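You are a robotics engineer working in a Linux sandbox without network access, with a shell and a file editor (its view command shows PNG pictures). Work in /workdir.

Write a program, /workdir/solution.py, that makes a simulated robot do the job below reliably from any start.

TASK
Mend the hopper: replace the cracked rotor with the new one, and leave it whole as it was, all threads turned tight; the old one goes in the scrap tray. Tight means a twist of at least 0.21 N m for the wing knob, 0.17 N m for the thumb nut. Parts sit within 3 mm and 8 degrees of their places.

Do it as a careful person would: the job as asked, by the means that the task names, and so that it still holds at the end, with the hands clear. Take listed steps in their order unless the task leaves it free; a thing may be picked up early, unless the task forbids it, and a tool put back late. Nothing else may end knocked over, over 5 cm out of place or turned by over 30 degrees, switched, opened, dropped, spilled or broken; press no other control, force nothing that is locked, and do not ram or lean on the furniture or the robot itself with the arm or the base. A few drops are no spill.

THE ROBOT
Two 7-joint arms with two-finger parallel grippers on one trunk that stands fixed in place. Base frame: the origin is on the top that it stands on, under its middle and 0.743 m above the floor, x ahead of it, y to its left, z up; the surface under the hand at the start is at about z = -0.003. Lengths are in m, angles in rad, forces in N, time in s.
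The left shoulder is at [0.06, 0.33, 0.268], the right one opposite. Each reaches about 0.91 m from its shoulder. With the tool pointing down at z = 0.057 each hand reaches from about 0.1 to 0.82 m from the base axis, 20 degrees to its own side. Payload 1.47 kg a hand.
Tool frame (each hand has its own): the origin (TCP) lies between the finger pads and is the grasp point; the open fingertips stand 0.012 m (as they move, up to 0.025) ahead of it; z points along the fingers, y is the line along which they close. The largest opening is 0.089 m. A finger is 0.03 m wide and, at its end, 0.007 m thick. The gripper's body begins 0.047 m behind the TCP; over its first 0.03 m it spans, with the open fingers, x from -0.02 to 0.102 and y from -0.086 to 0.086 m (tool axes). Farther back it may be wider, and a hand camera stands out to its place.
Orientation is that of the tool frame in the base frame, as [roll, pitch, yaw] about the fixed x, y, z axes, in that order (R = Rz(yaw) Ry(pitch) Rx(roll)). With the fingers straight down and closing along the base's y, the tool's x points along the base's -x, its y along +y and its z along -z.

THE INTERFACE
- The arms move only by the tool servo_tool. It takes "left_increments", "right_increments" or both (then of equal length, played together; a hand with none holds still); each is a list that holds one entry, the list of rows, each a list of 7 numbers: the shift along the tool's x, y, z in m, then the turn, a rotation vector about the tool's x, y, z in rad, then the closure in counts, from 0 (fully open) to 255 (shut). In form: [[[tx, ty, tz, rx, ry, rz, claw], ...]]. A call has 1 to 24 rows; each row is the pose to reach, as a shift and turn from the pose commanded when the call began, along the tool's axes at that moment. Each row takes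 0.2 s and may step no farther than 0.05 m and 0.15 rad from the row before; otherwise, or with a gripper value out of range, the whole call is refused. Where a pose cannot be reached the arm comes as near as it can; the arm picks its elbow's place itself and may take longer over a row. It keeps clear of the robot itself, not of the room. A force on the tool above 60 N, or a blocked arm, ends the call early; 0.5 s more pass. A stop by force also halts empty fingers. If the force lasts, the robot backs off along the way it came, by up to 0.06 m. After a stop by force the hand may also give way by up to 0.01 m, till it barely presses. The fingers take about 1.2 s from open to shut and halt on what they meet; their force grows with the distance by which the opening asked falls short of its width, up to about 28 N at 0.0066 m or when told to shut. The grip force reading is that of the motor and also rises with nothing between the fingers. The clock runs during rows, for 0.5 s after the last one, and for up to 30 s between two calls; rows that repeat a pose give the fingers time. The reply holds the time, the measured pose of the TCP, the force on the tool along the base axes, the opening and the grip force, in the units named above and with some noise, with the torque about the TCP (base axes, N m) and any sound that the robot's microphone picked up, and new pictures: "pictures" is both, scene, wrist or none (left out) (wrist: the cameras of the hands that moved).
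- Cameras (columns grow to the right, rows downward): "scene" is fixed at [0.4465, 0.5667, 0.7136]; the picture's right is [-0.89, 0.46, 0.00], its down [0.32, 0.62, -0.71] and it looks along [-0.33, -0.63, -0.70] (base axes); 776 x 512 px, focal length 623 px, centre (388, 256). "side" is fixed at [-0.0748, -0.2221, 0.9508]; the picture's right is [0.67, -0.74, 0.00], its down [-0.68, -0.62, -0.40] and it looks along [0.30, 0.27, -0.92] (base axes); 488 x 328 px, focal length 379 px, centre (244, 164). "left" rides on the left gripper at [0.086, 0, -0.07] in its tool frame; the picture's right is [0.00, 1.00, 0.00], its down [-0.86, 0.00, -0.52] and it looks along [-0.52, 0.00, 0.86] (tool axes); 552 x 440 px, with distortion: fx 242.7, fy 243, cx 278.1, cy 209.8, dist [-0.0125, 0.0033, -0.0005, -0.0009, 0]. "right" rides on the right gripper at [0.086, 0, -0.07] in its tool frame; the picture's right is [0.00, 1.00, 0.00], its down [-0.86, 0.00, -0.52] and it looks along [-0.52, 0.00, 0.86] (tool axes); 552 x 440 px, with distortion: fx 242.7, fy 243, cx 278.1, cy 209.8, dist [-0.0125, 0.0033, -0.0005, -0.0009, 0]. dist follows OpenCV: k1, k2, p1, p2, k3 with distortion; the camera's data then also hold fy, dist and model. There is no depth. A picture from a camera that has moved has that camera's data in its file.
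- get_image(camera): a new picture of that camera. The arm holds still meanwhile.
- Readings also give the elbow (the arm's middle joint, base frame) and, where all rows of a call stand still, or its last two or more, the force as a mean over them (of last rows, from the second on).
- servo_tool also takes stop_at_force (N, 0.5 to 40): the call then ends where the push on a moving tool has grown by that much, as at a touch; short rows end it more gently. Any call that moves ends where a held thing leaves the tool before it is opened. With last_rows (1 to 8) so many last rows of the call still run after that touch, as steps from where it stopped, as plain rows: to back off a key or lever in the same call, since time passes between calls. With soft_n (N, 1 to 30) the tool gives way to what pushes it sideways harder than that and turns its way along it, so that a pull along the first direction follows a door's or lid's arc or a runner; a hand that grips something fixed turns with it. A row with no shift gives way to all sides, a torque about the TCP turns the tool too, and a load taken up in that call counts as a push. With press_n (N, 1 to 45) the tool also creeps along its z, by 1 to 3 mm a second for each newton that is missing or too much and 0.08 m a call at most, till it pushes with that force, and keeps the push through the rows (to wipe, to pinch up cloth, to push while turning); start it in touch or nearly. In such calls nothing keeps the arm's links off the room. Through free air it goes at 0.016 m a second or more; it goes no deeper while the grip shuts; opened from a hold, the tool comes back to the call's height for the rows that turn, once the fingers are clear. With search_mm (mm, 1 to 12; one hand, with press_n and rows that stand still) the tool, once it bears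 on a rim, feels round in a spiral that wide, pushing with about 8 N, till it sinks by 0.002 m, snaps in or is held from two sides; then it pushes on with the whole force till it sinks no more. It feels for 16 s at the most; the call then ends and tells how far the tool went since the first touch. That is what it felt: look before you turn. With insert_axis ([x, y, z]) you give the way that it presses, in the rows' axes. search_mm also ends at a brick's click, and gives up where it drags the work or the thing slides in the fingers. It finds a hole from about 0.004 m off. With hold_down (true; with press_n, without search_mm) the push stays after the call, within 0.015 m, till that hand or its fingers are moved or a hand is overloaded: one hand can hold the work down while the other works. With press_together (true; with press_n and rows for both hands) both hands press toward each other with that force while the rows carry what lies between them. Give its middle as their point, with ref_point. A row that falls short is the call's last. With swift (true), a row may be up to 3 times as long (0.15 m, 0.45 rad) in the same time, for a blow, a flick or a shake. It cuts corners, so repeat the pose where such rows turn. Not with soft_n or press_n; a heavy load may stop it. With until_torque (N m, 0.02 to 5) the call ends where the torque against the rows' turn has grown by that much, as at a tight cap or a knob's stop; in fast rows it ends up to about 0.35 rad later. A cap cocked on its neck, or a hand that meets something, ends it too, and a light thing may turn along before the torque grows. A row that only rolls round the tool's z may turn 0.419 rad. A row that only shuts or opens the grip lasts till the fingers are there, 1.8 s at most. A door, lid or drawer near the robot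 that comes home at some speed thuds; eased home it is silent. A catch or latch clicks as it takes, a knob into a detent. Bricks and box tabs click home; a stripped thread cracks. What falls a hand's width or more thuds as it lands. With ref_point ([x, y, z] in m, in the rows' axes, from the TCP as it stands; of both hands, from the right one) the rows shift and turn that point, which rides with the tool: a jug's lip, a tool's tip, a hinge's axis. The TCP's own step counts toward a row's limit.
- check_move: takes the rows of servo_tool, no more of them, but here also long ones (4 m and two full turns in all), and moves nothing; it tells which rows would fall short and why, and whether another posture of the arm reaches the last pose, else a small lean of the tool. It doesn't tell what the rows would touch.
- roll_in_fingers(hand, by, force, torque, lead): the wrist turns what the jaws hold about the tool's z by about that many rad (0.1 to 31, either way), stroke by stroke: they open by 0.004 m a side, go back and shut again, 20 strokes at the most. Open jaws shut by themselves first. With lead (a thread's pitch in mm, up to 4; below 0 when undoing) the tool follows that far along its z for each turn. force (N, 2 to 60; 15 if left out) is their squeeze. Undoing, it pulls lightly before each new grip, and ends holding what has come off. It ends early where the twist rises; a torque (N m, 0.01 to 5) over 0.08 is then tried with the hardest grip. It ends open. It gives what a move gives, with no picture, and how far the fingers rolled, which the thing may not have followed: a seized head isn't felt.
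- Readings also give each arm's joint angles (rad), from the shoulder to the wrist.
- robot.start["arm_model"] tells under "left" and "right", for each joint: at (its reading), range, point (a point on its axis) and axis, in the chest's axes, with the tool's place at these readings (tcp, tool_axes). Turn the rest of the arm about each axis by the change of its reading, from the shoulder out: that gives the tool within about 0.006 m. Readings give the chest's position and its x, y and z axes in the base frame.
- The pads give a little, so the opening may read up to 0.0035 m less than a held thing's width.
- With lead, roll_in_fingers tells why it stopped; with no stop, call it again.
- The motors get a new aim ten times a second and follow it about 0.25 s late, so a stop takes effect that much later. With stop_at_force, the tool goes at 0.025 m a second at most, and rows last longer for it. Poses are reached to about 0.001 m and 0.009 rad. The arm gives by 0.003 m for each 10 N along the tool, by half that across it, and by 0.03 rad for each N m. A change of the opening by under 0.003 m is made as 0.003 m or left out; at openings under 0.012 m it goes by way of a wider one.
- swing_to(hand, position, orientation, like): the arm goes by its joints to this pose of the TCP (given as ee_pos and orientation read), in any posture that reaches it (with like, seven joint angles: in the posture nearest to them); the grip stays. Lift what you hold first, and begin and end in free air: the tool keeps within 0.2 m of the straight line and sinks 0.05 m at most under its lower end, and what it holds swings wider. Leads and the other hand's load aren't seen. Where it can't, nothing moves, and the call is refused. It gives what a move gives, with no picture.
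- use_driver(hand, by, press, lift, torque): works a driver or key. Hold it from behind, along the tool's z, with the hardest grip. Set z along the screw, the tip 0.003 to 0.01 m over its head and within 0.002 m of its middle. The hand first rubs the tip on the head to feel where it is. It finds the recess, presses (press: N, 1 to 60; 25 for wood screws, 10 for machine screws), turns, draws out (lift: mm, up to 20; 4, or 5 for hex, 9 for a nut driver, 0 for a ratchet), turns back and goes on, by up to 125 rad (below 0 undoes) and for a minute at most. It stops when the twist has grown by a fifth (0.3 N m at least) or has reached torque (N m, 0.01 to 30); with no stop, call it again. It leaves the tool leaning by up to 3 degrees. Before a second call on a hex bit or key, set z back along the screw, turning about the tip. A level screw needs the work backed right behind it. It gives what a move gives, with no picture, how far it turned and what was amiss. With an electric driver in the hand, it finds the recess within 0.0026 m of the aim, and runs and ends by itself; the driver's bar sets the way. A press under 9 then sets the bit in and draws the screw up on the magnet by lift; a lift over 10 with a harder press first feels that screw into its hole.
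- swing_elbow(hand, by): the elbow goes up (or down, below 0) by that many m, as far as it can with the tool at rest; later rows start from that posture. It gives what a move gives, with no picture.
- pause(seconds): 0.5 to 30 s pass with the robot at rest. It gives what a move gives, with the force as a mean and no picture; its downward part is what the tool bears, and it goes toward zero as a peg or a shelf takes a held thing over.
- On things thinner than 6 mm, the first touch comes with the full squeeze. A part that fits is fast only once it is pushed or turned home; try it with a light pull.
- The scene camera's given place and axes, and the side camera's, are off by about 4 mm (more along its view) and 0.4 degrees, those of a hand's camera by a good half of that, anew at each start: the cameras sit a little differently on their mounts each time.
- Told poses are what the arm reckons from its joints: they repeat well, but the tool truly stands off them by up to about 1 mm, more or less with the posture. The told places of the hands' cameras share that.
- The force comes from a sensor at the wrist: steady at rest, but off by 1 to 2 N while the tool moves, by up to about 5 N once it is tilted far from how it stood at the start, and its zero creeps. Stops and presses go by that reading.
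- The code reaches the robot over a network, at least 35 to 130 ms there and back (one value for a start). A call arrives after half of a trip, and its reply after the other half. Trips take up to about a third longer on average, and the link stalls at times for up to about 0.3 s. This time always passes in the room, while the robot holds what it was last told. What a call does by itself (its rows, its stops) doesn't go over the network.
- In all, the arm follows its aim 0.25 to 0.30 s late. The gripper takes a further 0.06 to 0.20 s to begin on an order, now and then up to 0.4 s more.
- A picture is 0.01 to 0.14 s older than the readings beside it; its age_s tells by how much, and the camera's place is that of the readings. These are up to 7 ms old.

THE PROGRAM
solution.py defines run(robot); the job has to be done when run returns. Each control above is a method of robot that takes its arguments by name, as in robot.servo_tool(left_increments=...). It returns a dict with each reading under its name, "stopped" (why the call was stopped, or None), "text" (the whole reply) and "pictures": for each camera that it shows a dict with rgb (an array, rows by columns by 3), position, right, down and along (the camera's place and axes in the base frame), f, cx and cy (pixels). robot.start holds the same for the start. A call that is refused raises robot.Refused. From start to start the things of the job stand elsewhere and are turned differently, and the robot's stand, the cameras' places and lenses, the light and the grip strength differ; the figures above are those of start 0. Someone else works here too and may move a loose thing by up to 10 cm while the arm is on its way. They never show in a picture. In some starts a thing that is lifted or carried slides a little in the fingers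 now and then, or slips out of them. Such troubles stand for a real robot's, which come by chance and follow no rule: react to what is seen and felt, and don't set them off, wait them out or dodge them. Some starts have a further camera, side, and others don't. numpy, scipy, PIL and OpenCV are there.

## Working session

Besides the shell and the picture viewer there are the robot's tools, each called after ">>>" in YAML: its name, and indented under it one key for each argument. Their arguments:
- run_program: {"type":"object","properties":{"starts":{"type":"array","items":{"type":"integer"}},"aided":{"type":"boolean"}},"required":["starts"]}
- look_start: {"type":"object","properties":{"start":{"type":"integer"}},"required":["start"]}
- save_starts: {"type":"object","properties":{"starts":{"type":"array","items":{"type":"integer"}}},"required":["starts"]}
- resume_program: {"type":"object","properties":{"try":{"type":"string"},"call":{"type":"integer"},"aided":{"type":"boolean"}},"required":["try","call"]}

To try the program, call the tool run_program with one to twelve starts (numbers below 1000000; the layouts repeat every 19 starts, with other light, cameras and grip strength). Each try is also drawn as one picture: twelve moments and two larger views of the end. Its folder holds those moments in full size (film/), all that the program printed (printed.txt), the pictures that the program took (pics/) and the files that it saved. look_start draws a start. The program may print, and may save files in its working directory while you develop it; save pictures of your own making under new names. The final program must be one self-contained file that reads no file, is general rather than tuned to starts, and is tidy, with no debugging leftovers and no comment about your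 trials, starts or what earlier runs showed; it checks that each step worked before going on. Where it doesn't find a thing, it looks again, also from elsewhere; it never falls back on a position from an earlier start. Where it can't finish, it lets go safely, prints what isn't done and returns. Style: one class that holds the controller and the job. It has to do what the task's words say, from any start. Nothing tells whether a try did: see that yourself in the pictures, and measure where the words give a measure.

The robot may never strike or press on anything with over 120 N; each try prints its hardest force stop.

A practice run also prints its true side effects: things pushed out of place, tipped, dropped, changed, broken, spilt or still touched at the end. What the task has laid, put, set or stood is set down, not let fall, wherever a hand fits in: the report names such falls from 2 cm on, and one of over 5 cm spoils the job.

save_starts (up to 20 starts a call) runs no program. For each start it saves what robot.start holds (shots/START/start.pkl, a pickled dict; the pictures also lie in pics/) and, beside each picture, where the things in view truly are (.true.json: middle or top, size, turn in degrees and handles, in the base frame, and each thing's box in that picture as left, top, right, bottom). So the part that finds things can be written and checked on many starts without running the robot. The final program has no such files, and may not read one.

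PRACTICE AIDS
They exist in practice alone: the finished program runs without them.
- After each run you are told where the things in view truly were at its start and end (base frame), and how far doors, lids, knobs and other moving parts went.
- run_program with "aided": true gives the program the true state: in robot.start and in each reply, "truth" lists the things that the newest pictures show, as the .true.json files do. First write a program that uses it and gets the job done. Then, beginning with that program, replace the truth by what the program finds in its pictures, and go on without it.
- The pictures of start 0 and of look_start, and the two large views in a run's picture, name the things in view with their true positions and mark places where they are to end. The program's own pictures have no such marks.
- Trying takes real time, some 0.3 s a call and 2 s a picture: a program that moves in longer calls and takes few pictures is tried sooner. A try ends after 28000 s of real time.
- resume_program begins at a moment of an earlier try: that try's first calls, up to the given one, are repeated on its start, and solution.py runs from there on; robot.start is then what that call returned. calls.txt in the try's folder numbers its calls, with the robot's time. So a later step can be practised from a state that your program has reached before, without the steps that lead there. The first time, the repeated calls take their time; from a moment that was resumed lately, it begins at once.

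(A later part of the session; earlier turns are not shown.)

```bash
cd /workdir; ls; ls dev; wc -l dev/core.py dev/debug.py dev/drop.py solution.py; cat dev/build.sh; ls runs | tail -20
```

```text
__pycache__
dev
pics
runs
shots
solution.py
start0
base.py
build.sh
cal1.py
cal2.py
common.py
core.py
core_025.py
core_mid.py
debug.py
dr.sh
drop.py
ds.py
e1.py
e10.py
e11.py
e12.py
e13.py
e14.py
e15.py
e16.py
e17.py
e18.py
e2.py
e3.py
e4.py
e5.py
e6.py
e7.py
e8.py
e9.py
ed.py
kin.py
last.sh
lg.sh
mont.py
off.py
pick.py
py
sm.py
sv.py
t1.py
t2.py
t3.py
t4.py
t5.py
t6.py
t7.py
t8.py
v.py
vis.py
z.py
  1621 dev/core.py
    84 dev/debug.py
    18 dev/drop.py
  1723 solution.py
  3446 total
#!/bin/bash
cd /workdir; cat dev/core.py dev/debug.py $@ > solution.py; python -m py_compile solution.py; python -m pyflakes dev/core.py 2>/dev/null
025_start5
025_start6
025_start7
025_start8
026_start14
026_start15
026_start16
026_start9
027_start14
027_start15
027_start16
027_start17
027_start18
027_start9
028_start15
028_start18
028_start20
028_start22
028_start26
028_start31
```

```bash
cd /workdir; sed -n 1,420p dev/core.py
```

```text
"""Mend the hopper: replace its cracked rotor with the new one.

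Things are found by matching their outlines with the edges in the hand cameras' pictures.
Poses are 4x4 frames. Shapes are in nominal mm about the middle of a thing's foot; their
common scale, the table's height and how each camera sits on its mount are measured first.
"""
from itertools import islice, product
from types import SimpleNamespace as Record

import cv2
import numpy as np
from numpy.linalg import inv, norm
from scipy import ndimage
from scipy.spatial.transform import Rotation

HANDS = ("left", "right")
FULL_GAP = 0.0887
TIP = 0.0255  # the nearly shut fingertips stand this far ahead of the TCP
PAD = 0.015  # half the width of a finger
EYE = 0.086, 0, -0.07  # the hand's camera in the tool frame
LEANS = -0.55, 1.17  # how far the hand can lean over the table, toward its camera and away from it
SURVEY = [(0.40, 0.30, 0.34), (0.40, -0.02, 0.34), (0.25, -0.02, 0.32), (0.25, 0.34, 0.32)]
PARK = 0.28, 0.55  # how far ahead and how high the idle hand waits
AMPLE = 0.03  # more clearance than this is no better
TALLEST, SLOPE = 0.3, 0.28  # how high other things on the table may be, and how they lean back
MAP_CORNER, MAP_CELLS, MAP_STEP = np.array([-0.1, -0.6]), (180, 290), 0.005

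GREY, BLUE, YELLOW, RED = range(4)
FAIR_MATCH, GOOD_MATCH = 0.45, 0.55  # shares of a visible outline that lie on edges
ON_TABLE = [0.004, 0.004, 0, 0, 0, 0.1]  # doubt about a pose: shifts, then turns
IN_HAND = [0.004, 0.004, 0.003, 0.08, 0.08, 0.1]
FALLEN = [0.006, 0.006, 0.006, 0.25, 0.25, 0.25]
CAMERA_DOUBT = [0.003] * 3 + [0.005] * 3


def frame(shift=(0, 0, 0), turn=(0, 0, 0)):
    pose = np.eye(4)
    pose[:3, :3], pose[:3, 3] = cv2.Rodrigues(np.array(turn, float))[0], shift
    return pose


def spin(angle):
    return frame(turn=(0, 0, angle))


def raised(pose, height):
    return frame((0, 0, height)) @ pose


def backed(pose, distance):
    return pose @ frame((0, 0, -distance))


def leaning(angle):
    return frame(turn=(0, angle, 0))


def at_least(pose, height):
    return raised(pose, max(0, height - pose[2, 3]))


def downward(position, heading):
    """The tool pointing straight down, its camera looking toward the heading."""
    return frame(position) @ spin(heading) @ leaning(np.pi)


def apply(pose, points):
    return points @ pose[:3, :3].T + pose[:3, 3]


def turn_of(pose):
    return Rotation.from_matrix(pose[:3, :3]).as_rotvec()


def heading_of(pose):
    """Which way a thing's x, or a downward tool's camera, points; told by their y."""
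    return np.arctan2(-pose[0, 1], pose[1, 1])


def tilt_of(pose):
    return np.arccos(np.clip(pose[2, 2], -1, 1))


def angle_between(pose, other):
    return norm(turn_of(inv(pose) @ other))


def apart(pose, other):
    return norm(pose[:2, 3] - other[:2, 3])


def rows_for(poses, gaps):
    """The robot's rows for poses in the tool's frame; their turn may go on past half a turn."""
    rows, last = [], np.zeros(3)
    for pose, gap in zip(poses, np.broadcast_to(gaps, len(poses))):
        short = turn_of(pose)
        long = short * (1 - 2 * np.pi / max(norm(short), 1e-9))
        last = long if norm(long - last) < norm(short - last) - 1 else short
        rows.append(np.r_[pose[:3, 3], last, 255 * (1 - min(gap / FULL_GAP, 1))].tolist())
    return rows


def angles_round(count):
    return np.arange(count) * 2 * np.pi / count


def spiral(number, spacing):
    """A level shift; in turn they cover the surroundings evenly, from the middle outward."""
    return frame(spacing * np.sqrt(number) * spin(2.4 * number)[:3, 0])


def ring(radius, count, edge, at=(0, 0)):
    """Outline rows: x, y, outward normal, then the edge (foot, top, colour, sign of its step).

    A negative radius gives a hole.
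    """
    normals = np.c_[np.cos(angles_round(count)), np.sin(angles_round(count))]
    return np.c_[at + radius * normals, normals, np.tile(edge, (count, 1))]


def oblong(half_x, half_y, spacing, edge, at=(0, 0), corner=1.0):
    """Outline rows of a rectangle without its corners."""
    rows = []
    for side in (1, -1):
        xs, ys = (np.linspace(corner - half, half - corner, 2 + int(2 * half / spacing))
                  for half in (half_x, half_y))
        rows += [(at[0] + x, at[1] + side * half_y, 0, side, *edge) for x in xs]
        rows += [(at[0] + side * half_x, at[1] + y, side, 0, *edge) for y in ys]
    return np.array(rows)


def solid(radius, foot, top, inner=-np.inf, at=(0, 0), core=(0, 0)):
    """An upright prism: what lies between two distances from an oblong core, or from a point."""
    return (*at, radius, foot, top, inner, *core, 0)


def lathed(*profile):
    """Points of a round body, from pairs of radius and height."""
    return np.vstack([ring(radius, 24, [height])[:, [0, 1, 4]] for radius, height in profile])


def hand_balls(gap):
    """The hand as balls (x, y, z, radius) in the tool frame; the first 12 are its fingertips."""
    y = 500 * gap
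    half = [(x, y + 3.5, z, 4) for x in (-11, 0, 11) for z in (21.5, 10)]
    half += [(-8, y + 7.5, -7, 8), (8, y + 7.5, -7, 8), (0, y + 10, -24, 15), (0, y + 24, -40, 18),
             (0, y / 2 + 31, -64, 20), (0, 33, -90, 24)]
    both = [(x, side * y, z, radius) for x, y, z, radius in half for side in (1, -1)]
    middle = [(0, 0, -120, 45), (0, 0, -190, 45), (80, 0, -82, 32), (60, 0, -120, 35)]
    return np.array(both + middle) / 1000


def beside(points, solids):
    """The level distances from points to the cores of solids."""
    x, y = (points[..., axis] - solids[:, axis] for axis in (0, 1))
    cos, sin = np.cos(solids[:, 8]), np.sin(solids[:, 8])
    x, y = abs(x * cos + y * sin) - solids[:, 6], abs(y * cos - x * sin) - solids[:, 7]
    return np.hypot(x.clip(min=0), y.clip(min=0)) + np.maximum(x, y).clip(max=0)


def make_thing(name, outlines, solids, symmetry, lumps=(), **more):
    """Small things also come as convex lumps (face 0), with bores in their top (1) or foot (-1)."""
    return Record(name=name, outline=np.vstack(outlines), solids=np.array(solids, float),
                  colour=int(outlines[0][0, 6]), lumps=lumps, symmetry=symmetry, pose=None,
                  seated=False, astray=False, **more)


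def make_base():
    return make_thing(
        "hopper",
        [oblong(60.1, 57.85, 6, (6.8, 48.8, GREY, -1), corner=6),
         oblong(113.4, 63, 7, (6.8, 6.8, GREY, 0), corner=4), ring(45, 36, (49.7, 49.7, GREY, 1))],
        [solid(0, 0, 6.8, core=(113.4, 63)), solid(2, 6.8, 49.4, core=(58.1, 55.9)),
         solid(5.5, 49.4, 81.2), *(solid(6, 6.8, 49.6, at=(x, 0)) for x in (-95.5, 95.5)),
         *(solid(3, 49.6, 63, at=(x, 0)) for x in (-95.5, 95.5))], 2)


# A part is gripped over its width, with the fingertips at tip_height, by one of its grips
# (sideways offset, heading), turned by one of loose_turns. It goes on its seat turned by one
# of seat_turns, and sinks by lead_in once it is in line. A thread is worked in strokes that
# span the given angles from the grip, with some spare turn for tightening; the fingers stay
# within a window of angles from square to the hopper, where they clear the bowl.
def make_nut(side):
    return make_thing(
        "thumb nut",
        [ring(11, 32, (5.1, 14.1, YELLOW, 1)), ring(-2.85, 12, (14.3, 14.3, YELLOW, 1))],
        [solid(11.7, 0, 14.1)], 360,
        [(lathed((10.7, 4.6), (11.2, 5.1), (11.2, 13.8), (10.7, 14.3)), 0),
         (lathed((5.7, 0), (5.7, 6)), 0), (lathed((2.85, 14.2)), 1), (lathed((2.85, 0)), -1)],
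        seat=(95.5 * side, 0, 53.2), lead_in=3.6, middle=9.6,
        width=23, tip_height=3.5, grips=[(0, 0)], loose_turns=angles_round(24),
        seat_turns=np.add.outer([0, 0.15, -0.15, 0.3, -0.3, 0.45, -0.45], [0, np.pi]).ravel(),
        thread=Record(length=5.8, turns=6.5, engaged=6.5, span=(-0.41, 0.41), window=0.56, spare=0,
                      opening=29, strokes=4, step=0.06, tight=0.17, proofs=4))


def make_knob():
    body = ring(9.85, 28, (0, 17, RED, 1))
    wings = oblong(19.2, 3, 2, (3.3, 16.5, RED, 1), corner=1.5)
    return make_thing(
        "wing knob", [body[abs(body[:, 1]) > 5], wings[abs(wings[:, 0]) > 13.5]],
        [solid(10.3, 0, 18), solid(0, 3.3, 16.5, core=(19.2, 3))], 2,
        [(lathed((10.05, 0), (10.05, 16.9), (7, 19), (2.5, 19.7)), 0),
         (np.array([*product((-19.3, 19.3), (-3, 3), (3.3, 16.3))]), 0), (lathed((2.85, 0)), -1)],
        seat=(0, 0, 72.7), lead_in=2.9, middle=9.8, width=20.2, tip_height=3.5, grips=[(0, 0)],
        loose_turns=angles_round(2), seat_turns=angles_round(24),
        thread=Record(length=6, turns=6.5, engaged=6.5, span=(0, np.pi), window=np.inf, spare=1,
                      opening=52, strokes=1, step=0.025, tight=0.21, proofs=8))


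def make_bowl():
    ears = oblong(107.4, 11.85, 3, (0, 3.6, BLUE, 1), corner=2)
    return make_thing(
        "bowl",
        [ring(59, 60, (70.2, 70.2, BLUE, 1)), ring(-40.2, 30, (8, 9.5, BLUE, 1)),
         ears[abs(ears[:, 0]) > 64]]
        + [ring(-3.6, 10, (0, 3.6, BLUE, 1), (x, 0)) for x in (-95.5, 95.5)],
        [solid(60, 35, 70.2, 54), solid(55, 9, 35, 50), solid(54, 0, 9, 42),
         *(solid(0, 0, 3.6, at=(x, 0), core=(27.4, 11.9)) for x in (-80, 80))], 2,
        seat=(0, 0, 49.6), lead_in=13, middle=35, width=5, tip_height=53.5,
        grips=list(product((56.2, -56.2), angles_round(2))), loose_turns=[0], seat_turns=[0],
        thread=None)


def make_rotor(name):
    face, top = (5, 5.1, GREY, 0), (22.7, 22.7, GREY, 0)
    holes = [ring(-12.1, 14, face, at) for at in ring(28.4, 6, face)[:, :2]]
    return make_thing(
        name, [ring(44, 48, face), ring(12.7, 16, top), ring(-4.6, 6, top), *holes],
        [solid(44, 0, 5.1), solid(13.5, 0, 22.7)], 6, seat=(0, 0, 49.6), lead_in=19, middle=11,
        width=25, tip_height=8, grips=[(0, 0)], loose_turns=angles_round(24),
        seat_turns=angles_round(6), thread=None)


def make_tray(half_x, half_y, height):
    rim = oblong(half_x, half_y, 6, (height / 3, height, YELLOW, 1), corner=18)
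    core = half_x - 10, half_y - 10
    return make_thing("scrap tray", [rim], [solid(11, 0, height, 3, core=core),
                                            solid(11, 0, 4, core=core)], 2)


class HopperMender:
    """Sees, plans and moves. A step that goes wrong raises RuntimeError and is tried anew."""

    def __init__(self, robot):
        self.robot, self.reply = robot, robot.start
        self.arms = {hand: self.read_arm(hand) for hand in HANDS}
        self.hand = "left"  # the one at work; the other waits out of the way
        self.held = None
        self.grip = None  # the tool in the frame of what it holds
        self.opening = 0.04  # the gap at which the fingers are free of the part at hand
        self.scale = 0.001  # metres per nominal mm
        self.table = 0.0
        self.bare = np.zeros(MAP_CELLS, bool)
        self.room = self.tall_room = None  # maps of the distance to unknown things
        self.out_of_reach, self.surveys = [], 0
        self.base, self.bowl, self.knob = make_base(), make_bowl(), make_knob()
        self.nuts = [make_nut(1), make_nut(-1)]
        self.old, self.new = make_rotor("cracked rotor"), make_rotor("new rotor")
        self.tray = None
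        self.things = [self.base, self.bowl, *self.nuts, self.knob, self.old, self.new]

    # ---- The job ----

    def mend(self):
        steps = [("look over the table", self.survey, None)]
        steps += [(f"take off the {part.name}", self.set_aside, part)
                  for part in (*self.nuts, self.bowl, self.knob)]
        steps += [("put the cracked rotor in the scrap tray", self.scrap, self.old)]
        steps += [(f"fit the {part.name}", self.install, part)
                  for part in (self.new, self.knob, self.bowl, *self.nuts)]
        steps += [("see that the cracked rotor is still in the tray", self.check_scrap, self.old)]
        for number, (text, step, part) in enumerate(steps):
            if not self.attempt(text, step, *([part] if part else [])):
                print("Not done: " + "; ".join(text for text, _, _ in steps[number:]) + ".")
                break
        else:
            print("The hopper is mended.")
        self.attempt("move the hand clear", self.park)

    def attempt(self, text, step, *arguments):
        for _ in range(8):
            try:
                step(*arguments)
                return True
            except (RuntimeError, self.robot.Refused) as trouble:
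                print(f"Trying to {text}: {trouble}")
                self.let_go()
        return False

    def let_go(self):
        """Back away with an empty hand, setting down whatever it still holds."""
        for action in (self.withdraw, self.put_on_table, self.lower_here, self.withdraw):
            try:
                if self.held or action == self.withdraw:
                    action()
            except (RuntimeError, self.robot.Refused) as trouble:
                print(f"Letting go: {trouble}")

    def set_aside(self, part):
        self.recover(part, can_wait=True)
        if part.seated:
            self.take(part, self.choose_grasp(part))
            self.put_on_table()
        for thing in self.things:
            self.recover(thing, can_wait=True)

    def scrap(self, part):
        self.recover(part)
        self.take(part, self.choose_grasp(part))
        for _ in range(3):
            expected = self.tray.pose
            _, pose = self.best_turn(raised(self.tray.pose, 0.004), angles_round(12), self.grip)
            self.travel(raised(pose @ self.grip, 0.11))
            view = self.snap()
            self.see_held(view)
            if not self.locate(self.tray, view):
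                self.find(self.tray)
            elif apart(self.tray.pose, expected) < 0.006:
                break
        self.set_down(pose)
        if not self.in_tray(part):
            raise RuntimeError("it does not lie in the tray")

    def in_tray(self, part):
        if part.astray:
            self.track_down(part)
        self.locate(self.tray, self.snap())
        return not part.astray and apart(part.pose, self.tray.pose) < 0.03

    def check_scrap(self, part):
        if not part.astray:
            self.find(part)
        if not self.in_tray(part):
            self.scrap(part)

    def install(self, part):
        self.recover(part)
        if part.seated:
            origin = self.reach_for(part, self.choose_grasp(part, way=1))
        else:
            self.fetch(part)
            origin = self.insert(part)
        if part.thread:
            self.screw_home(part, origin)
        self.release(part)
        if part.astray:
            self.track_down(part)
        if not part.seated or self.proud(part) > 0.0025:
            raise RuntimeError("it is not home")

    def fetch(self, part):
        """Take a part so that it can go on its seat, if need be by way of a better place."""
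        prospects = {}
        for hand, (number, grip) in product(HANDS, enumerate(part.grips)):
            tools = [self.seat(part) @ self.grip_frame(part, grip, turn) for turn in part.seat_turns]
            prospects[hand, number] = max(self.rate(hand, tool, part, 1) for tool in tools)
        plan = self.choose_grasp(part, prospects=prospects)
        if plan.score < min(0.005, max(prospects.values()) - 0.01):
            self.take(part, self.choose_grasp(part))
            self.put_on_table(also_for=max(prospects, key=prospects.get)[0])
            self.recover(part)
            plan = self.choose_grasp(part, prospects=prospects)
        self.take(part, plan)

    def recover(self, part, can_wait=False):
        """If a part has gone astray, find it and stand it upright, if need be in stages."""
        for _ in range(6):
            if part.astray:
                self.track_down(part)
            if not part.astray:
                return
            plan = self.choose_pinch(part) if part.lumps else self.choose_grasp(part)
            if plan.score < -0.01 and can_wait and self.bowl.seated:
                return
            self.take(part, plan)
            self.put_on_table()
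        raise RuntimeError(f"the {part.name} does not stay upright")

    def lose(self, part, reason):
        """Give up the belief of how a part lies, and with it the step."""
        self.held, part.seated, part.astray = None, False, True
        raise RuntimeError(reason)

    # ---- Taking and setting down ----

    def reach_for(self, part, plan):
        """Bring the open fingers round a part, checking on the way that it is still there."""
        if plan.score < -0.07:
            raise RuntimeError(f"neither hand gets at the {part.name}")
        self.use(plan.hand)
        self.opening, expected = plan.opening, part.pose
        self.set_gap(plan.opening)
        self.travel(backed(part.pose @ plan.grip, 0.07))
        if not self.locate(part, self.snap()) and not part.astray:
            self.find(part)
            self.travel(backed(expected @ plan.grip, 0.07))
        if apart(part.pose, expected) > 0.012 or angle_between(part.pose, expected) > 0.3:
            raise RuntimeError(f"the {part.name} has moved")
        self.require_reach(part.pose @ plan.grip, plan.sweep)
        goal, expected = part.pose @ plan.grip, part.pose
        if self.move(backed(goal, 0.035), stop_at_force=5) or self.move(goal, stop_at_force=4):
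            if norm((self.tool() - goal)[:3, 3]) > 0.003:
                if part.astray:
                    self.out_of_reach.append((self.hand, goal))
                self.lose(part, f"the fingers met something over the {part.name}")
            plan.grip = inv(part.pose) @ raised(self.tool(), 0.001)
        if self.locate(part, self.snap()) and apart(part.pose, expected) > 0.005:
            raise RuntimeError(f"the {part.name} is not between the fingers")
        self.settle(part.pose @ plan.grip)
        return self.tool()

    def take(self, part, plan):
        origin = self.reach_for(part, plan)
        if part.seated and part.thread:
            self.unscrew(part, origin)
            grip = self.grip_frame(part, part.grips[0])
        else:
            grip = inv(part.pose) @ origin
        self.set_gap(0)
```

```bash
cd /workdir; sed -n 420,830p dev/core.py
```

```text
        self.set_gap(0)
        self.require_grip(part)
        start, seated = self.tool(), part.seated
        self.held, self.grip, part.seated = part, grip, False
        if part.thread:
            part.thread.engaged = 0
        for _ in range(3):
            if not self.move(raised(start, part.lead_in * self.scale + 0.028), stop_at_force=7):
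                return
            if self.tool()[2, 3] < start[2, 3] + 0.005:
                break
        self.move(start, stop_at_force=15)
        self.held, part.seated = None, seated
        raise RuntimeError(f"the {part.name} does not come away")

    def put_on_table(self, also_for=None):
        pose = self.free_spot(self.held, self.grip, {self.hand, also_for or self.hand})
        self.travel(raised(pose @ self.grip, 0.05))
        self.see_held(self.snap())
        self.set_down(pose)

    def set_down(self, pose):
        part = self.held
        if self.touch_down(pose @ self.grip, 0.012) > 0.006:
            raise RuntimeError(f"something is in the way of the {part.name}")
        part.pose = pose
        self.release(part)

    def touch_down(self, goal, margin):
        """Lower the tool till it bears on something; give how far over the goal it ends."""
        if not self.move(raised(goal, margin), stop_at_force=4):
            self.move(raised(goal, -margin), step=0.002, stop_at_force=2)
        return self.tool()[2, 3] - goal[2, 3]

    def release(self, part):
        """Let go of a part, and see whether it stays as it was put."""
        self.held = None
        self.set_gap(self.opening)
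        self.move(raised(self.tool(), 0.08), step=0.02)
        view = self.snap()
        if part.astray or not self.locate(part, view) or part.seated and not self.shows(part, view):
            part.seated, part.astray = False, True

    def withdraw(self):
        if not self.held:
            self.set_gap(max(self.read("finger_gap"), self.opening))
        self.move(at_least(self.tool(), self.table + 0.19), step=0.02)

    def lower_here(self):
        self.move(raised(self.tool(), self.table - self.tool()[2, 3]), stop_at_force=3)
        self.lose(self.held, f"there was no better place for the {self.held.name}")

    def require_grip(self, part):
        gap, width = self.read("finger_gap"), part.width * self.scale
        if gap < 0.4 * width or abs(gap - width) > 0.0035 and not part.astray:
            self.lose(part, f"the fingers do not hold the {part.name}")

    # ---- Fitting and threads ----

    def seat(self, part):
        """Where a part sits on the hopper, as far down its thread as it is screwed."""
        thread = part.thread
        proud = thread.length * np.clip(1 - thread.engaged / thread.turns, 0, 1) if thread else 0
        return self.base.pose @ frame(self.scale * np.add(part.seat, (0, 0, proud)))

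    def proud(self, part):
        return part.pose[2, 3] - self.table - part.seat[2] * self.scale

    def insert(self, part):
        """Set the held part on its shaft or studs, and start its thread if it has one."""
        lead_in = part.lead_in * self.scale
        for _ in range(3):
            if part.symmetry > 100:
                self.grip = spin(-heading_of(self.grip)) @ self.grip
            _, pose = self.best_turn(self.seat(part), part.seat_turns, self.grip, part, 1)
            on_base, expected = inv(self.base.pose) @ pose, self.base.pose
            self.travel(raised(pose @ self.grip, lead_in + 0.04))
            view = self.snap()
            self.see_held(view)
            if part.astray:
                raise RuntimeError(f"the {part.name} has slid in the fingers")
            if not self.locate(self.base, view):
                self.find(self.base)
                continue
            if apart(self.base.pose, expected) > 0.012:
                continue
            goal = self.base.pose @ on_base @ self.grip
            self.require_reach(goal, self.sweep(part, 1, goal))
            self.move(raised(goal, lead_in + 0.02), stop_at_force=4)
            if not self.move(raised(goal, lead_in + 0.003), stop_at_force=4):
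                self.settle(raised(goal, lead_in + 0.003))
            if self.start_thread(part, goal) if part.thread else self.slide_on(goal):
                self.held, part.pose, part.seated = None, self.seat(part), True
                return goal
            self.move(raised(self.tool(), lead_in + 0.03), step=0.01)
        raise RuntimeError(f"the {part.name} does not go on")

    def lower_to(self, height):
        """Go straight down to a touch, at most to just under this height; give how far over it."""
        self.move(raised(self.tool(), height - 0.004 - self.tool()[2, 3]), 0.002, stop_at_force=2)
        return self.tool()[2, 3] - height

    def slide_on(self, goal):
        """Lower the held part onto its seat, feeling round for it if it bears on the rim."""
        if self.lower_to(goal[2, 3]) > 0.003:
            self.play([frame()] * 2, press_n=4.5, search_mm=3,
                      insert_axis=(-self.tool()[2, :3]).tolist())
        return abs(self.tool()[2, 3] - goal[2, 3]) < 0.003

    def start_thread(self, part, goal):
        """Dab round till the part drops onto its thread; turn it back, then on till it catches."""
        lead_in, highest = part.lead_in * self.scale, -1
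        back, ahead = self.span(part, 1, goal)
        for dab in range(20):
            if dab:
                self.move(at_least(self.tool(), goal[2, 3] + lead_in + 0.003))
                self.move(raised(spiral(dab, 0.0006) @ goal, lead_in + 0.003))
            height = self.lower_to(goal[2, 3])
            highest = max(highest, height)
            if not -0.003 < height < lead_in + 0.003:
                break
            if not dab or height < max(lead_in / 2, highest - 0.0015):
                poses = self.roll_rows(1, 0, back) + self.roll_rows(1, back, min(ahead, 0.9), 0.2)
                self.play([frame((0, 0, 0.0001 * n)) @ pose for n, pose in enumerate(poses)])
                if self.is_fast():
                    return True
        return False

    def is_fast(self):
        """Pull lightly at what the fingers hold."""
        for steps in range(1, 7):
            self.play([frame((0, 0, -0.0006))])
            if np.median(self.arms[self.hand].weights[-3:]) - self.read("ft_force")[2] > 2:
                self.play([frame((0, 0, 0.0006 * min(steps, 2)))])
                return True
        return False

    def begin_work(self, part, way, origin):
        """What turning a part needs to know. The fingers are open, so the twist felt is zero."""
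        return Record(part=part, thread=part.thread, way=way, origin=origin,
                      span=self.span(part, way, origin), zero=self.read("torque")[2])

    def unscrew(self, part, origin):
        work, thread = self.begin_work(part, -1, origin), part.thread
        self.set_gap(0)
        self.require_grip(part)
        twists = self.wrench(work, 0.1, lambda twists: len(twists) > 6 and max(twists[-6:]) < 0.08)
        if max(twists[-6:]) >= 0.08:
            raise RuntimeError(f"the {part.name} does not come loose")
        self.play(self.roll_rows(-1, 0, max(work.span[1] - self.turned(work), 0)))
        thread.engaged -= work.span[1] / (2 * np.pi)
        while thread.engaged > 0.5 or self.is_fast():
            if thread.engaged < -thread.turns:
                thread.engaged = thread.turns / 2
                raise RuntimeError(f"the {part.name} does not come off its thread")
            self.strokes(work)
        thread.engaged = 0

    def screw_home(self, part, origin):
        thread, work = part.thread, self.begin_work(part, 1, origin)
        self.set_gap(0)
        self.require_grip(part)
        snug = self.play(self.roll_rows(1, 0, max(work.span[1] - self.turned(work), 0), 0.2),
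                         until_torque=0.1)
        self.set_gap(thread.opening * self.scale)
        tool = self.tool()
        self.settle(downward((*self.seat(part)[:2, 3], tool[2, 3]), heading_of(tool)))
        work = self.begin_work(part, 1, origin)
        while not snug:
            if thread.engaged > 2 * thread.turns:
                thread.engaged = thread.turns / 2
                raise RuntimeError(f"the {part.name} does not draw tight")
            snug = self.strokes(work)
        thread.engaged = thread.turns
        self.set_gap(0)
        twists = self.wrench(work, thread.step, lambda twists: twists[-1] > 0.32
                             or sum(t >= thread.tight + 0.04 for t in twists) >= thread.proofs)
        part.pose = self.seat(part)
        if max(twists) < thread.tight + 0.01:
            raise RuntimeError(f"the {part.name} took only {max(twists):.2f} N m")

    def turned(self, work):
        """How far the hand has turned, the way that the work goes, from where it gripped."""
        return (work.way * turn_of(inv(work.origin) @ self.tool())[2] + 1) % (2 * np.pi) - 1

    @staticmethod
    def roll_rows(way, start, end, step=0.415):
        count = max(1, int(np.ceil(abs(end - start) / step)))
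        return [spin(way * angle) for angle in np.linspace(start, end, count + 1)[1:]]

    def regrip(self, work, gap, strokes=0):
        """Open, turn back and grip again at the part's height, after so many quick strokes."""
        grasp = self.seat(work.part) @ self.grip_frame(work.part, work.part.grips[0])
        advance = frame((0, 0, np.clip(self.tool()[2, 3] - grasp[2, 3], -0.002, 0.002)))
        back, ahead = np.array(work.span) - min(self.turned(work), work.span[1] + 0.05)
        rows, at = [], 0
        for stroke in range(strokes + 1):
            if stroke:
                rows += [(pose, gap) for pose in self.roll_rows(work.way, back, ahead)]
                at = ahead
            poses = [spin(work.way * at)] + self.roll_rows(work.way, at, back)
            rows += [(pose, work.thread.opening * self.scale) for pose in poses] + [(poses[-1], gap)]
        self.play([frame()] + [advance @ pose for pose, _ in rows],
                  gaps=[rows[0][1]] + [gap for _, gap in rows])

    def strokes(self, work):
        """Turn the part on by a few light strokes; tell whether the last one met resistance."""
        span = work.span[1] - work.span[0]
        self.regrip(work, work.part.width * self.scale - 0.0045, work.thread.strokes - 1)
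        self.require_grip(work.part)
        work.thread.engaged += work.way * work.thread.strokes * span / (2 * np.pi)
        work.part.pose = self.seat(work.part)
        if work.way < 0:
            return self.play(self.roll_rows(-1, 0, span))
        return self.play(self.roll_rows(1, 0, span, 0.06 + span / 20), gaps=0, until_torque=0.1)

    def wrench(self, work, step, enough):
        """Turn in small steps with the hardest grip; give the twists felt, at rest, on the way."""
        end = work.span[1] + (work.thread.spare if work.way > 0 else 0)
        twists = []
        while len(twists) < 60 and not (twists and enough(twists)):
            if self.turned(work) + step > end + 0.03:
                self.regrip(work, 0)
            self.play([spin(work.way * step)], gaps=0)
            twists.append(work.way * (self.read("torque")[2] - work.zero))
            self.require_grip(work.part)
        return twists

    # ---- Moving ----

    def read(self, name):
        return self.reply[f"{self.hand}_{name}"]

    def tool(self):
        turn = Rotation.from_euler("xyz", self.read("orientation")).as_rotvec()
        return frame(self.read("ee_pos"), turn)

    def note(self, reply):
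        """Take in new readings and keep track of what the hand holds."""
        self.reply = reply
        part = self.held
        if part:
            part.pose = self.tool() @ inv(self.grip)
            if self.read("finger_gap") < 0.4 * part.width * self.scale:
                part.pose = raised(part.pose, min(0, self.table + 0.055 - part.pose[2, 3]))
                self.lose(part, f"the {part.name} slipped out of the fingers")

    def play(self, poses, gaps=None, **options):
        """Run through poses given in the tool's frame; tell whether the call ended early."""
        arm = self.arms[self.hand]
        gaps = np.atleast_1d(arm.gap if gaps is None else gaps)
        arm.gap = gaps[-1]
        options[f"{self.hand}_increments"] = [rows_for(poses, gaps)]
        self.note(self.robot.servo_tool(**options))
        return bool(self.reply["stopped"])

    def set_gap(self, gap):
        self.play([frame()], gaps=gap)

    def move(self, goal, step=0.04, **options):
        """Go straight to a pose; tell whether the tool was stopped on the way."""
        for _ in range(4):
            way = inv(self.tool()) @ goal
            shift, turn = way[:3, 3], turn_of(way)
            count = 1 + int(max(norm(shift) / step, norm(turn) / 0.14))
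            shares = np.arange(1, min(count, 24) + 1) / count
            if self.play([frame(share * shift, share * turn) for share in shares], **options):
                return True
            if count <= 24:
                break
        if norm((self.tool() - goal)[:3, 3]) > max(0.008, step):
            self.out_of_reach.append((self.hand, goal))
            raise RuntimeError("the arm fell short")
        return False

    def settle(self, goal):
        for _ in range(4):
            way = inv(self.tool()) @ goal
            if norm(way[:2, 3]) < 0.0005 and abs(way[2, 3]) < 0.0012 and norm(turn_of(way)) < 0.012:
                break
            self.move(self.tool() @ frame(0.7 * way[:3, 3], 0.7 * turn_of(way)), step=0.003)

    def travel(self, goal):
        """Go over to a pose; if the robot finds no way there, go upright and wide of its mast."""
        try:
            if not self.glide(goal):
                self.swing(goal)
        except self.robot.Refused:
            self.out_of_reach.append((self.hand, goal))
            start, end = (at_least(pose, self.table + 0.25) for pose in (self.tool(), goal))
            first, last = (downward((max(0.23, pose[0, 3]), *pose[1:3, 3]), heading_of(pose))
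                           for pose in (start, end))
            self.move(start)
            self.move(first, step=0.02)
            self.swing(last)
            self.move(end, step=0.02)
            self.move(goal, step=0.02)
            self.out_of_reach.pop()

    def glide(self, goal):
        """Go straight over to a near pose, as low as is clear; tell whether there is such a way."""
        start = self.tool()
        ends = [self.posture(self.hand, pose) for pose in (start, goal)]
        if apart(start, goal) > 0.3 or any(angles is None for angles in ends):
            return False
        wanted = np.minimum(*(self.gaps(self.hand, angles) for angles in ends)).clip(max=0.022)
        for height in max(start[2, 3], goal[2, 3]) + np.arange(0, 0.2, 0.015):
            first, last = (at_least(pose, height) for pose in (start, goal))
            way = inv(first) @ last
            path = [self.posture(self.hand, first @ frame(share * way[:3, 3], share * turn_of(way)))
                    for share in np.linspace(0, 1, 16)]
            if any(angles is None for angles in path) or abs(np.diff(path, axis=0)).max() > 0.4:
                return False
            if all((self.gaps(self.hand, angles) > wanted - 0.002).all() for angles in path):
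                if not self.in_reach([first, last, goal]):
                    return False
                for pose in (first, last, goal):
                    if norm(pose - self.tool()) > 0.01 and self.move(pose, step=0.02):
                        raise RuntimeError("the arm was stopped on its way")
                return True
        return False

    def swing(self, goal):
        """Swing over to a pose, no higher than it takes to pass clear of everything."""
        start, best = self.tool(), None
        for height in self.table + np.arange(0.15, 0.5, 0.025):
            ends = [at_least(pose, height) for pose in (start, goal)]
            first, last = (self.posture(self.hand, pose) for pose in ends)
            if last is None:
                continue
            path = np.linspace(self.read("joint angles") if first is None else first, last, 20)
            clearance = min(0.025, *(self.gaps(self.hand, angles).min() for angles in path))
            if best is None or clearance > best.clearance + 0.001:
                best = Record(clearance=clearance, ends=ends, angles=last)
            if clearance >= 0.025:
                break
        if best is None:
            raise RuntimeError("the place is out of reach")
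        if best.ends[0][2, 3] > start[2, 3] + 0.003:
            self.move(best.ends[0], step=0.03)
        self.note(self.robot.swing_to(
            hand=self.hand, position=best.ends[1][:3, 3].tolist(), like=best.angles.tolist(),
            orientation=Rotation.from_matrix(goal[:3, :3]).as_euler("xyz").tolist()))
        if self.reply["stopped"]:
            raise RuntimeError("the arm was stopped on its way")
        if best.ends[1][2, 3] > goal[2, 3] + 0.003:
            self.move(goal, step=0.02)

    def park(self):
        self.travel(downward((PARK[0], self.arms[self.hand].points[0, 1], PARK[1]), np.pi))

    def use(self, hand):
        if hand != self.hand:
            self.park()
            self.hand = hand
        if not self.arms[hand].calibrated:
            self.calibrate(self.look_round(self.round_hopper()))

    def in_reach(self, poses):
        """Ask the robot whether the tool gets through these poses."""
        rows = rows_for([inv(self.tool()) @ pose for pose in poses], self.read("finger_gap"))
        reply = self.robot.check_move(**{f"{self.hand}_increments": [rows]})
        return "fall short" not in reply["text"]

    def require_reach(self, goal, sweep=(0, 0)):
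        if not self.in_reach([goal @ spin(angle) for angle in np.linspace(*sweep, 6)]):
            self.out_of_reach.append((self.hand, goal))
            raise RuntimeError("the arm does not get there this way")

    # ---- Planning ----

    def read_arm(self, hand):
        model = self.reply["arm_model"][hand]
        chest, tool = frame(self.reply["chest position"]), frame(model["tcp"])
        chest[:3, :3] = np.transpose(self.reply["chest axes"])
        tool[:3, :3] = np.transpose(model["tool_axes"])
        return Record(at=np.array(model["at"]), limits=np.array(model["range"]), tool=chest @ tool,
                      points=apply(chest, np.array(model["point"])),
                      axes=np.array(model["axis"]) @ chest[:3, :3].T,
                      gap=FULL_GAP, weights=[], mount=frame(), white=None, calibrated=False)

    def links(self, hand, angles):
        """The tool's pose and the joints' places and axes at these joint angles."""
        arm, motion, points, axes = self.arms[hand], frame(), [], []
        for point, axis, angle in zip(arm.points, arm.axes, angles - arm.at):
            points.append(apply(motion, point))
            axes.append(motion[:3, :3] @ axis)
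            motion = motion @ frame(point, angle * axis) @ frame(-point)
        return motion @ arm.tool, np.array(points), np.array(axes)

    def posture(self, hand, goal):
        """Joint angles that reach a pose with the elbow straight up, or None."""
        arm, free = self.arms[hand], [0, 1, 3, 4, 5, 6]
        side = np.sign(arm.axes[0, 2])
        bearing = np.arctan2(*(goal[:2, 3] - arm.points[0, :2])[::-1])
        roll = side * (bearing - heading_of(goal)) + np.pi
        angles = np.array([side * bearing, 0, 0, 2.2, 0, 1, roll])
        for _ in range(30):
            tool, points, axes = self.links(hand, angles)
            error = np.r_[goal[:3, 3] - tool[:3, 3], 0.3 * turn_of(goal @ inv(tool))]
            if norm(error) < 1e-4:
                angles[6] = (angles[6] + np.pi) % (2 * np.pi) - np.pi
                slack = np.minimum(angles - arm.limits[:, 0], arm.limits[:, 1] - angles)
                return angles if slack.min() > 0.03 else None
            jacobian = np.r_[np.cross(axes, tool[:3, 3] - points).T, 0.3 * axes.T][:, free]
            change = jacobian.T @ np.linalg.solve(jacobian @ jacobian.T + 1e-4 * np.eye(6), error)
            angles[free] += change * min(1, 0.5 / abs(change).max())
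        return None

    def solids(self, things):
        """The things' solids in the base frame; those of a tilted thing are drawn round it."""
```

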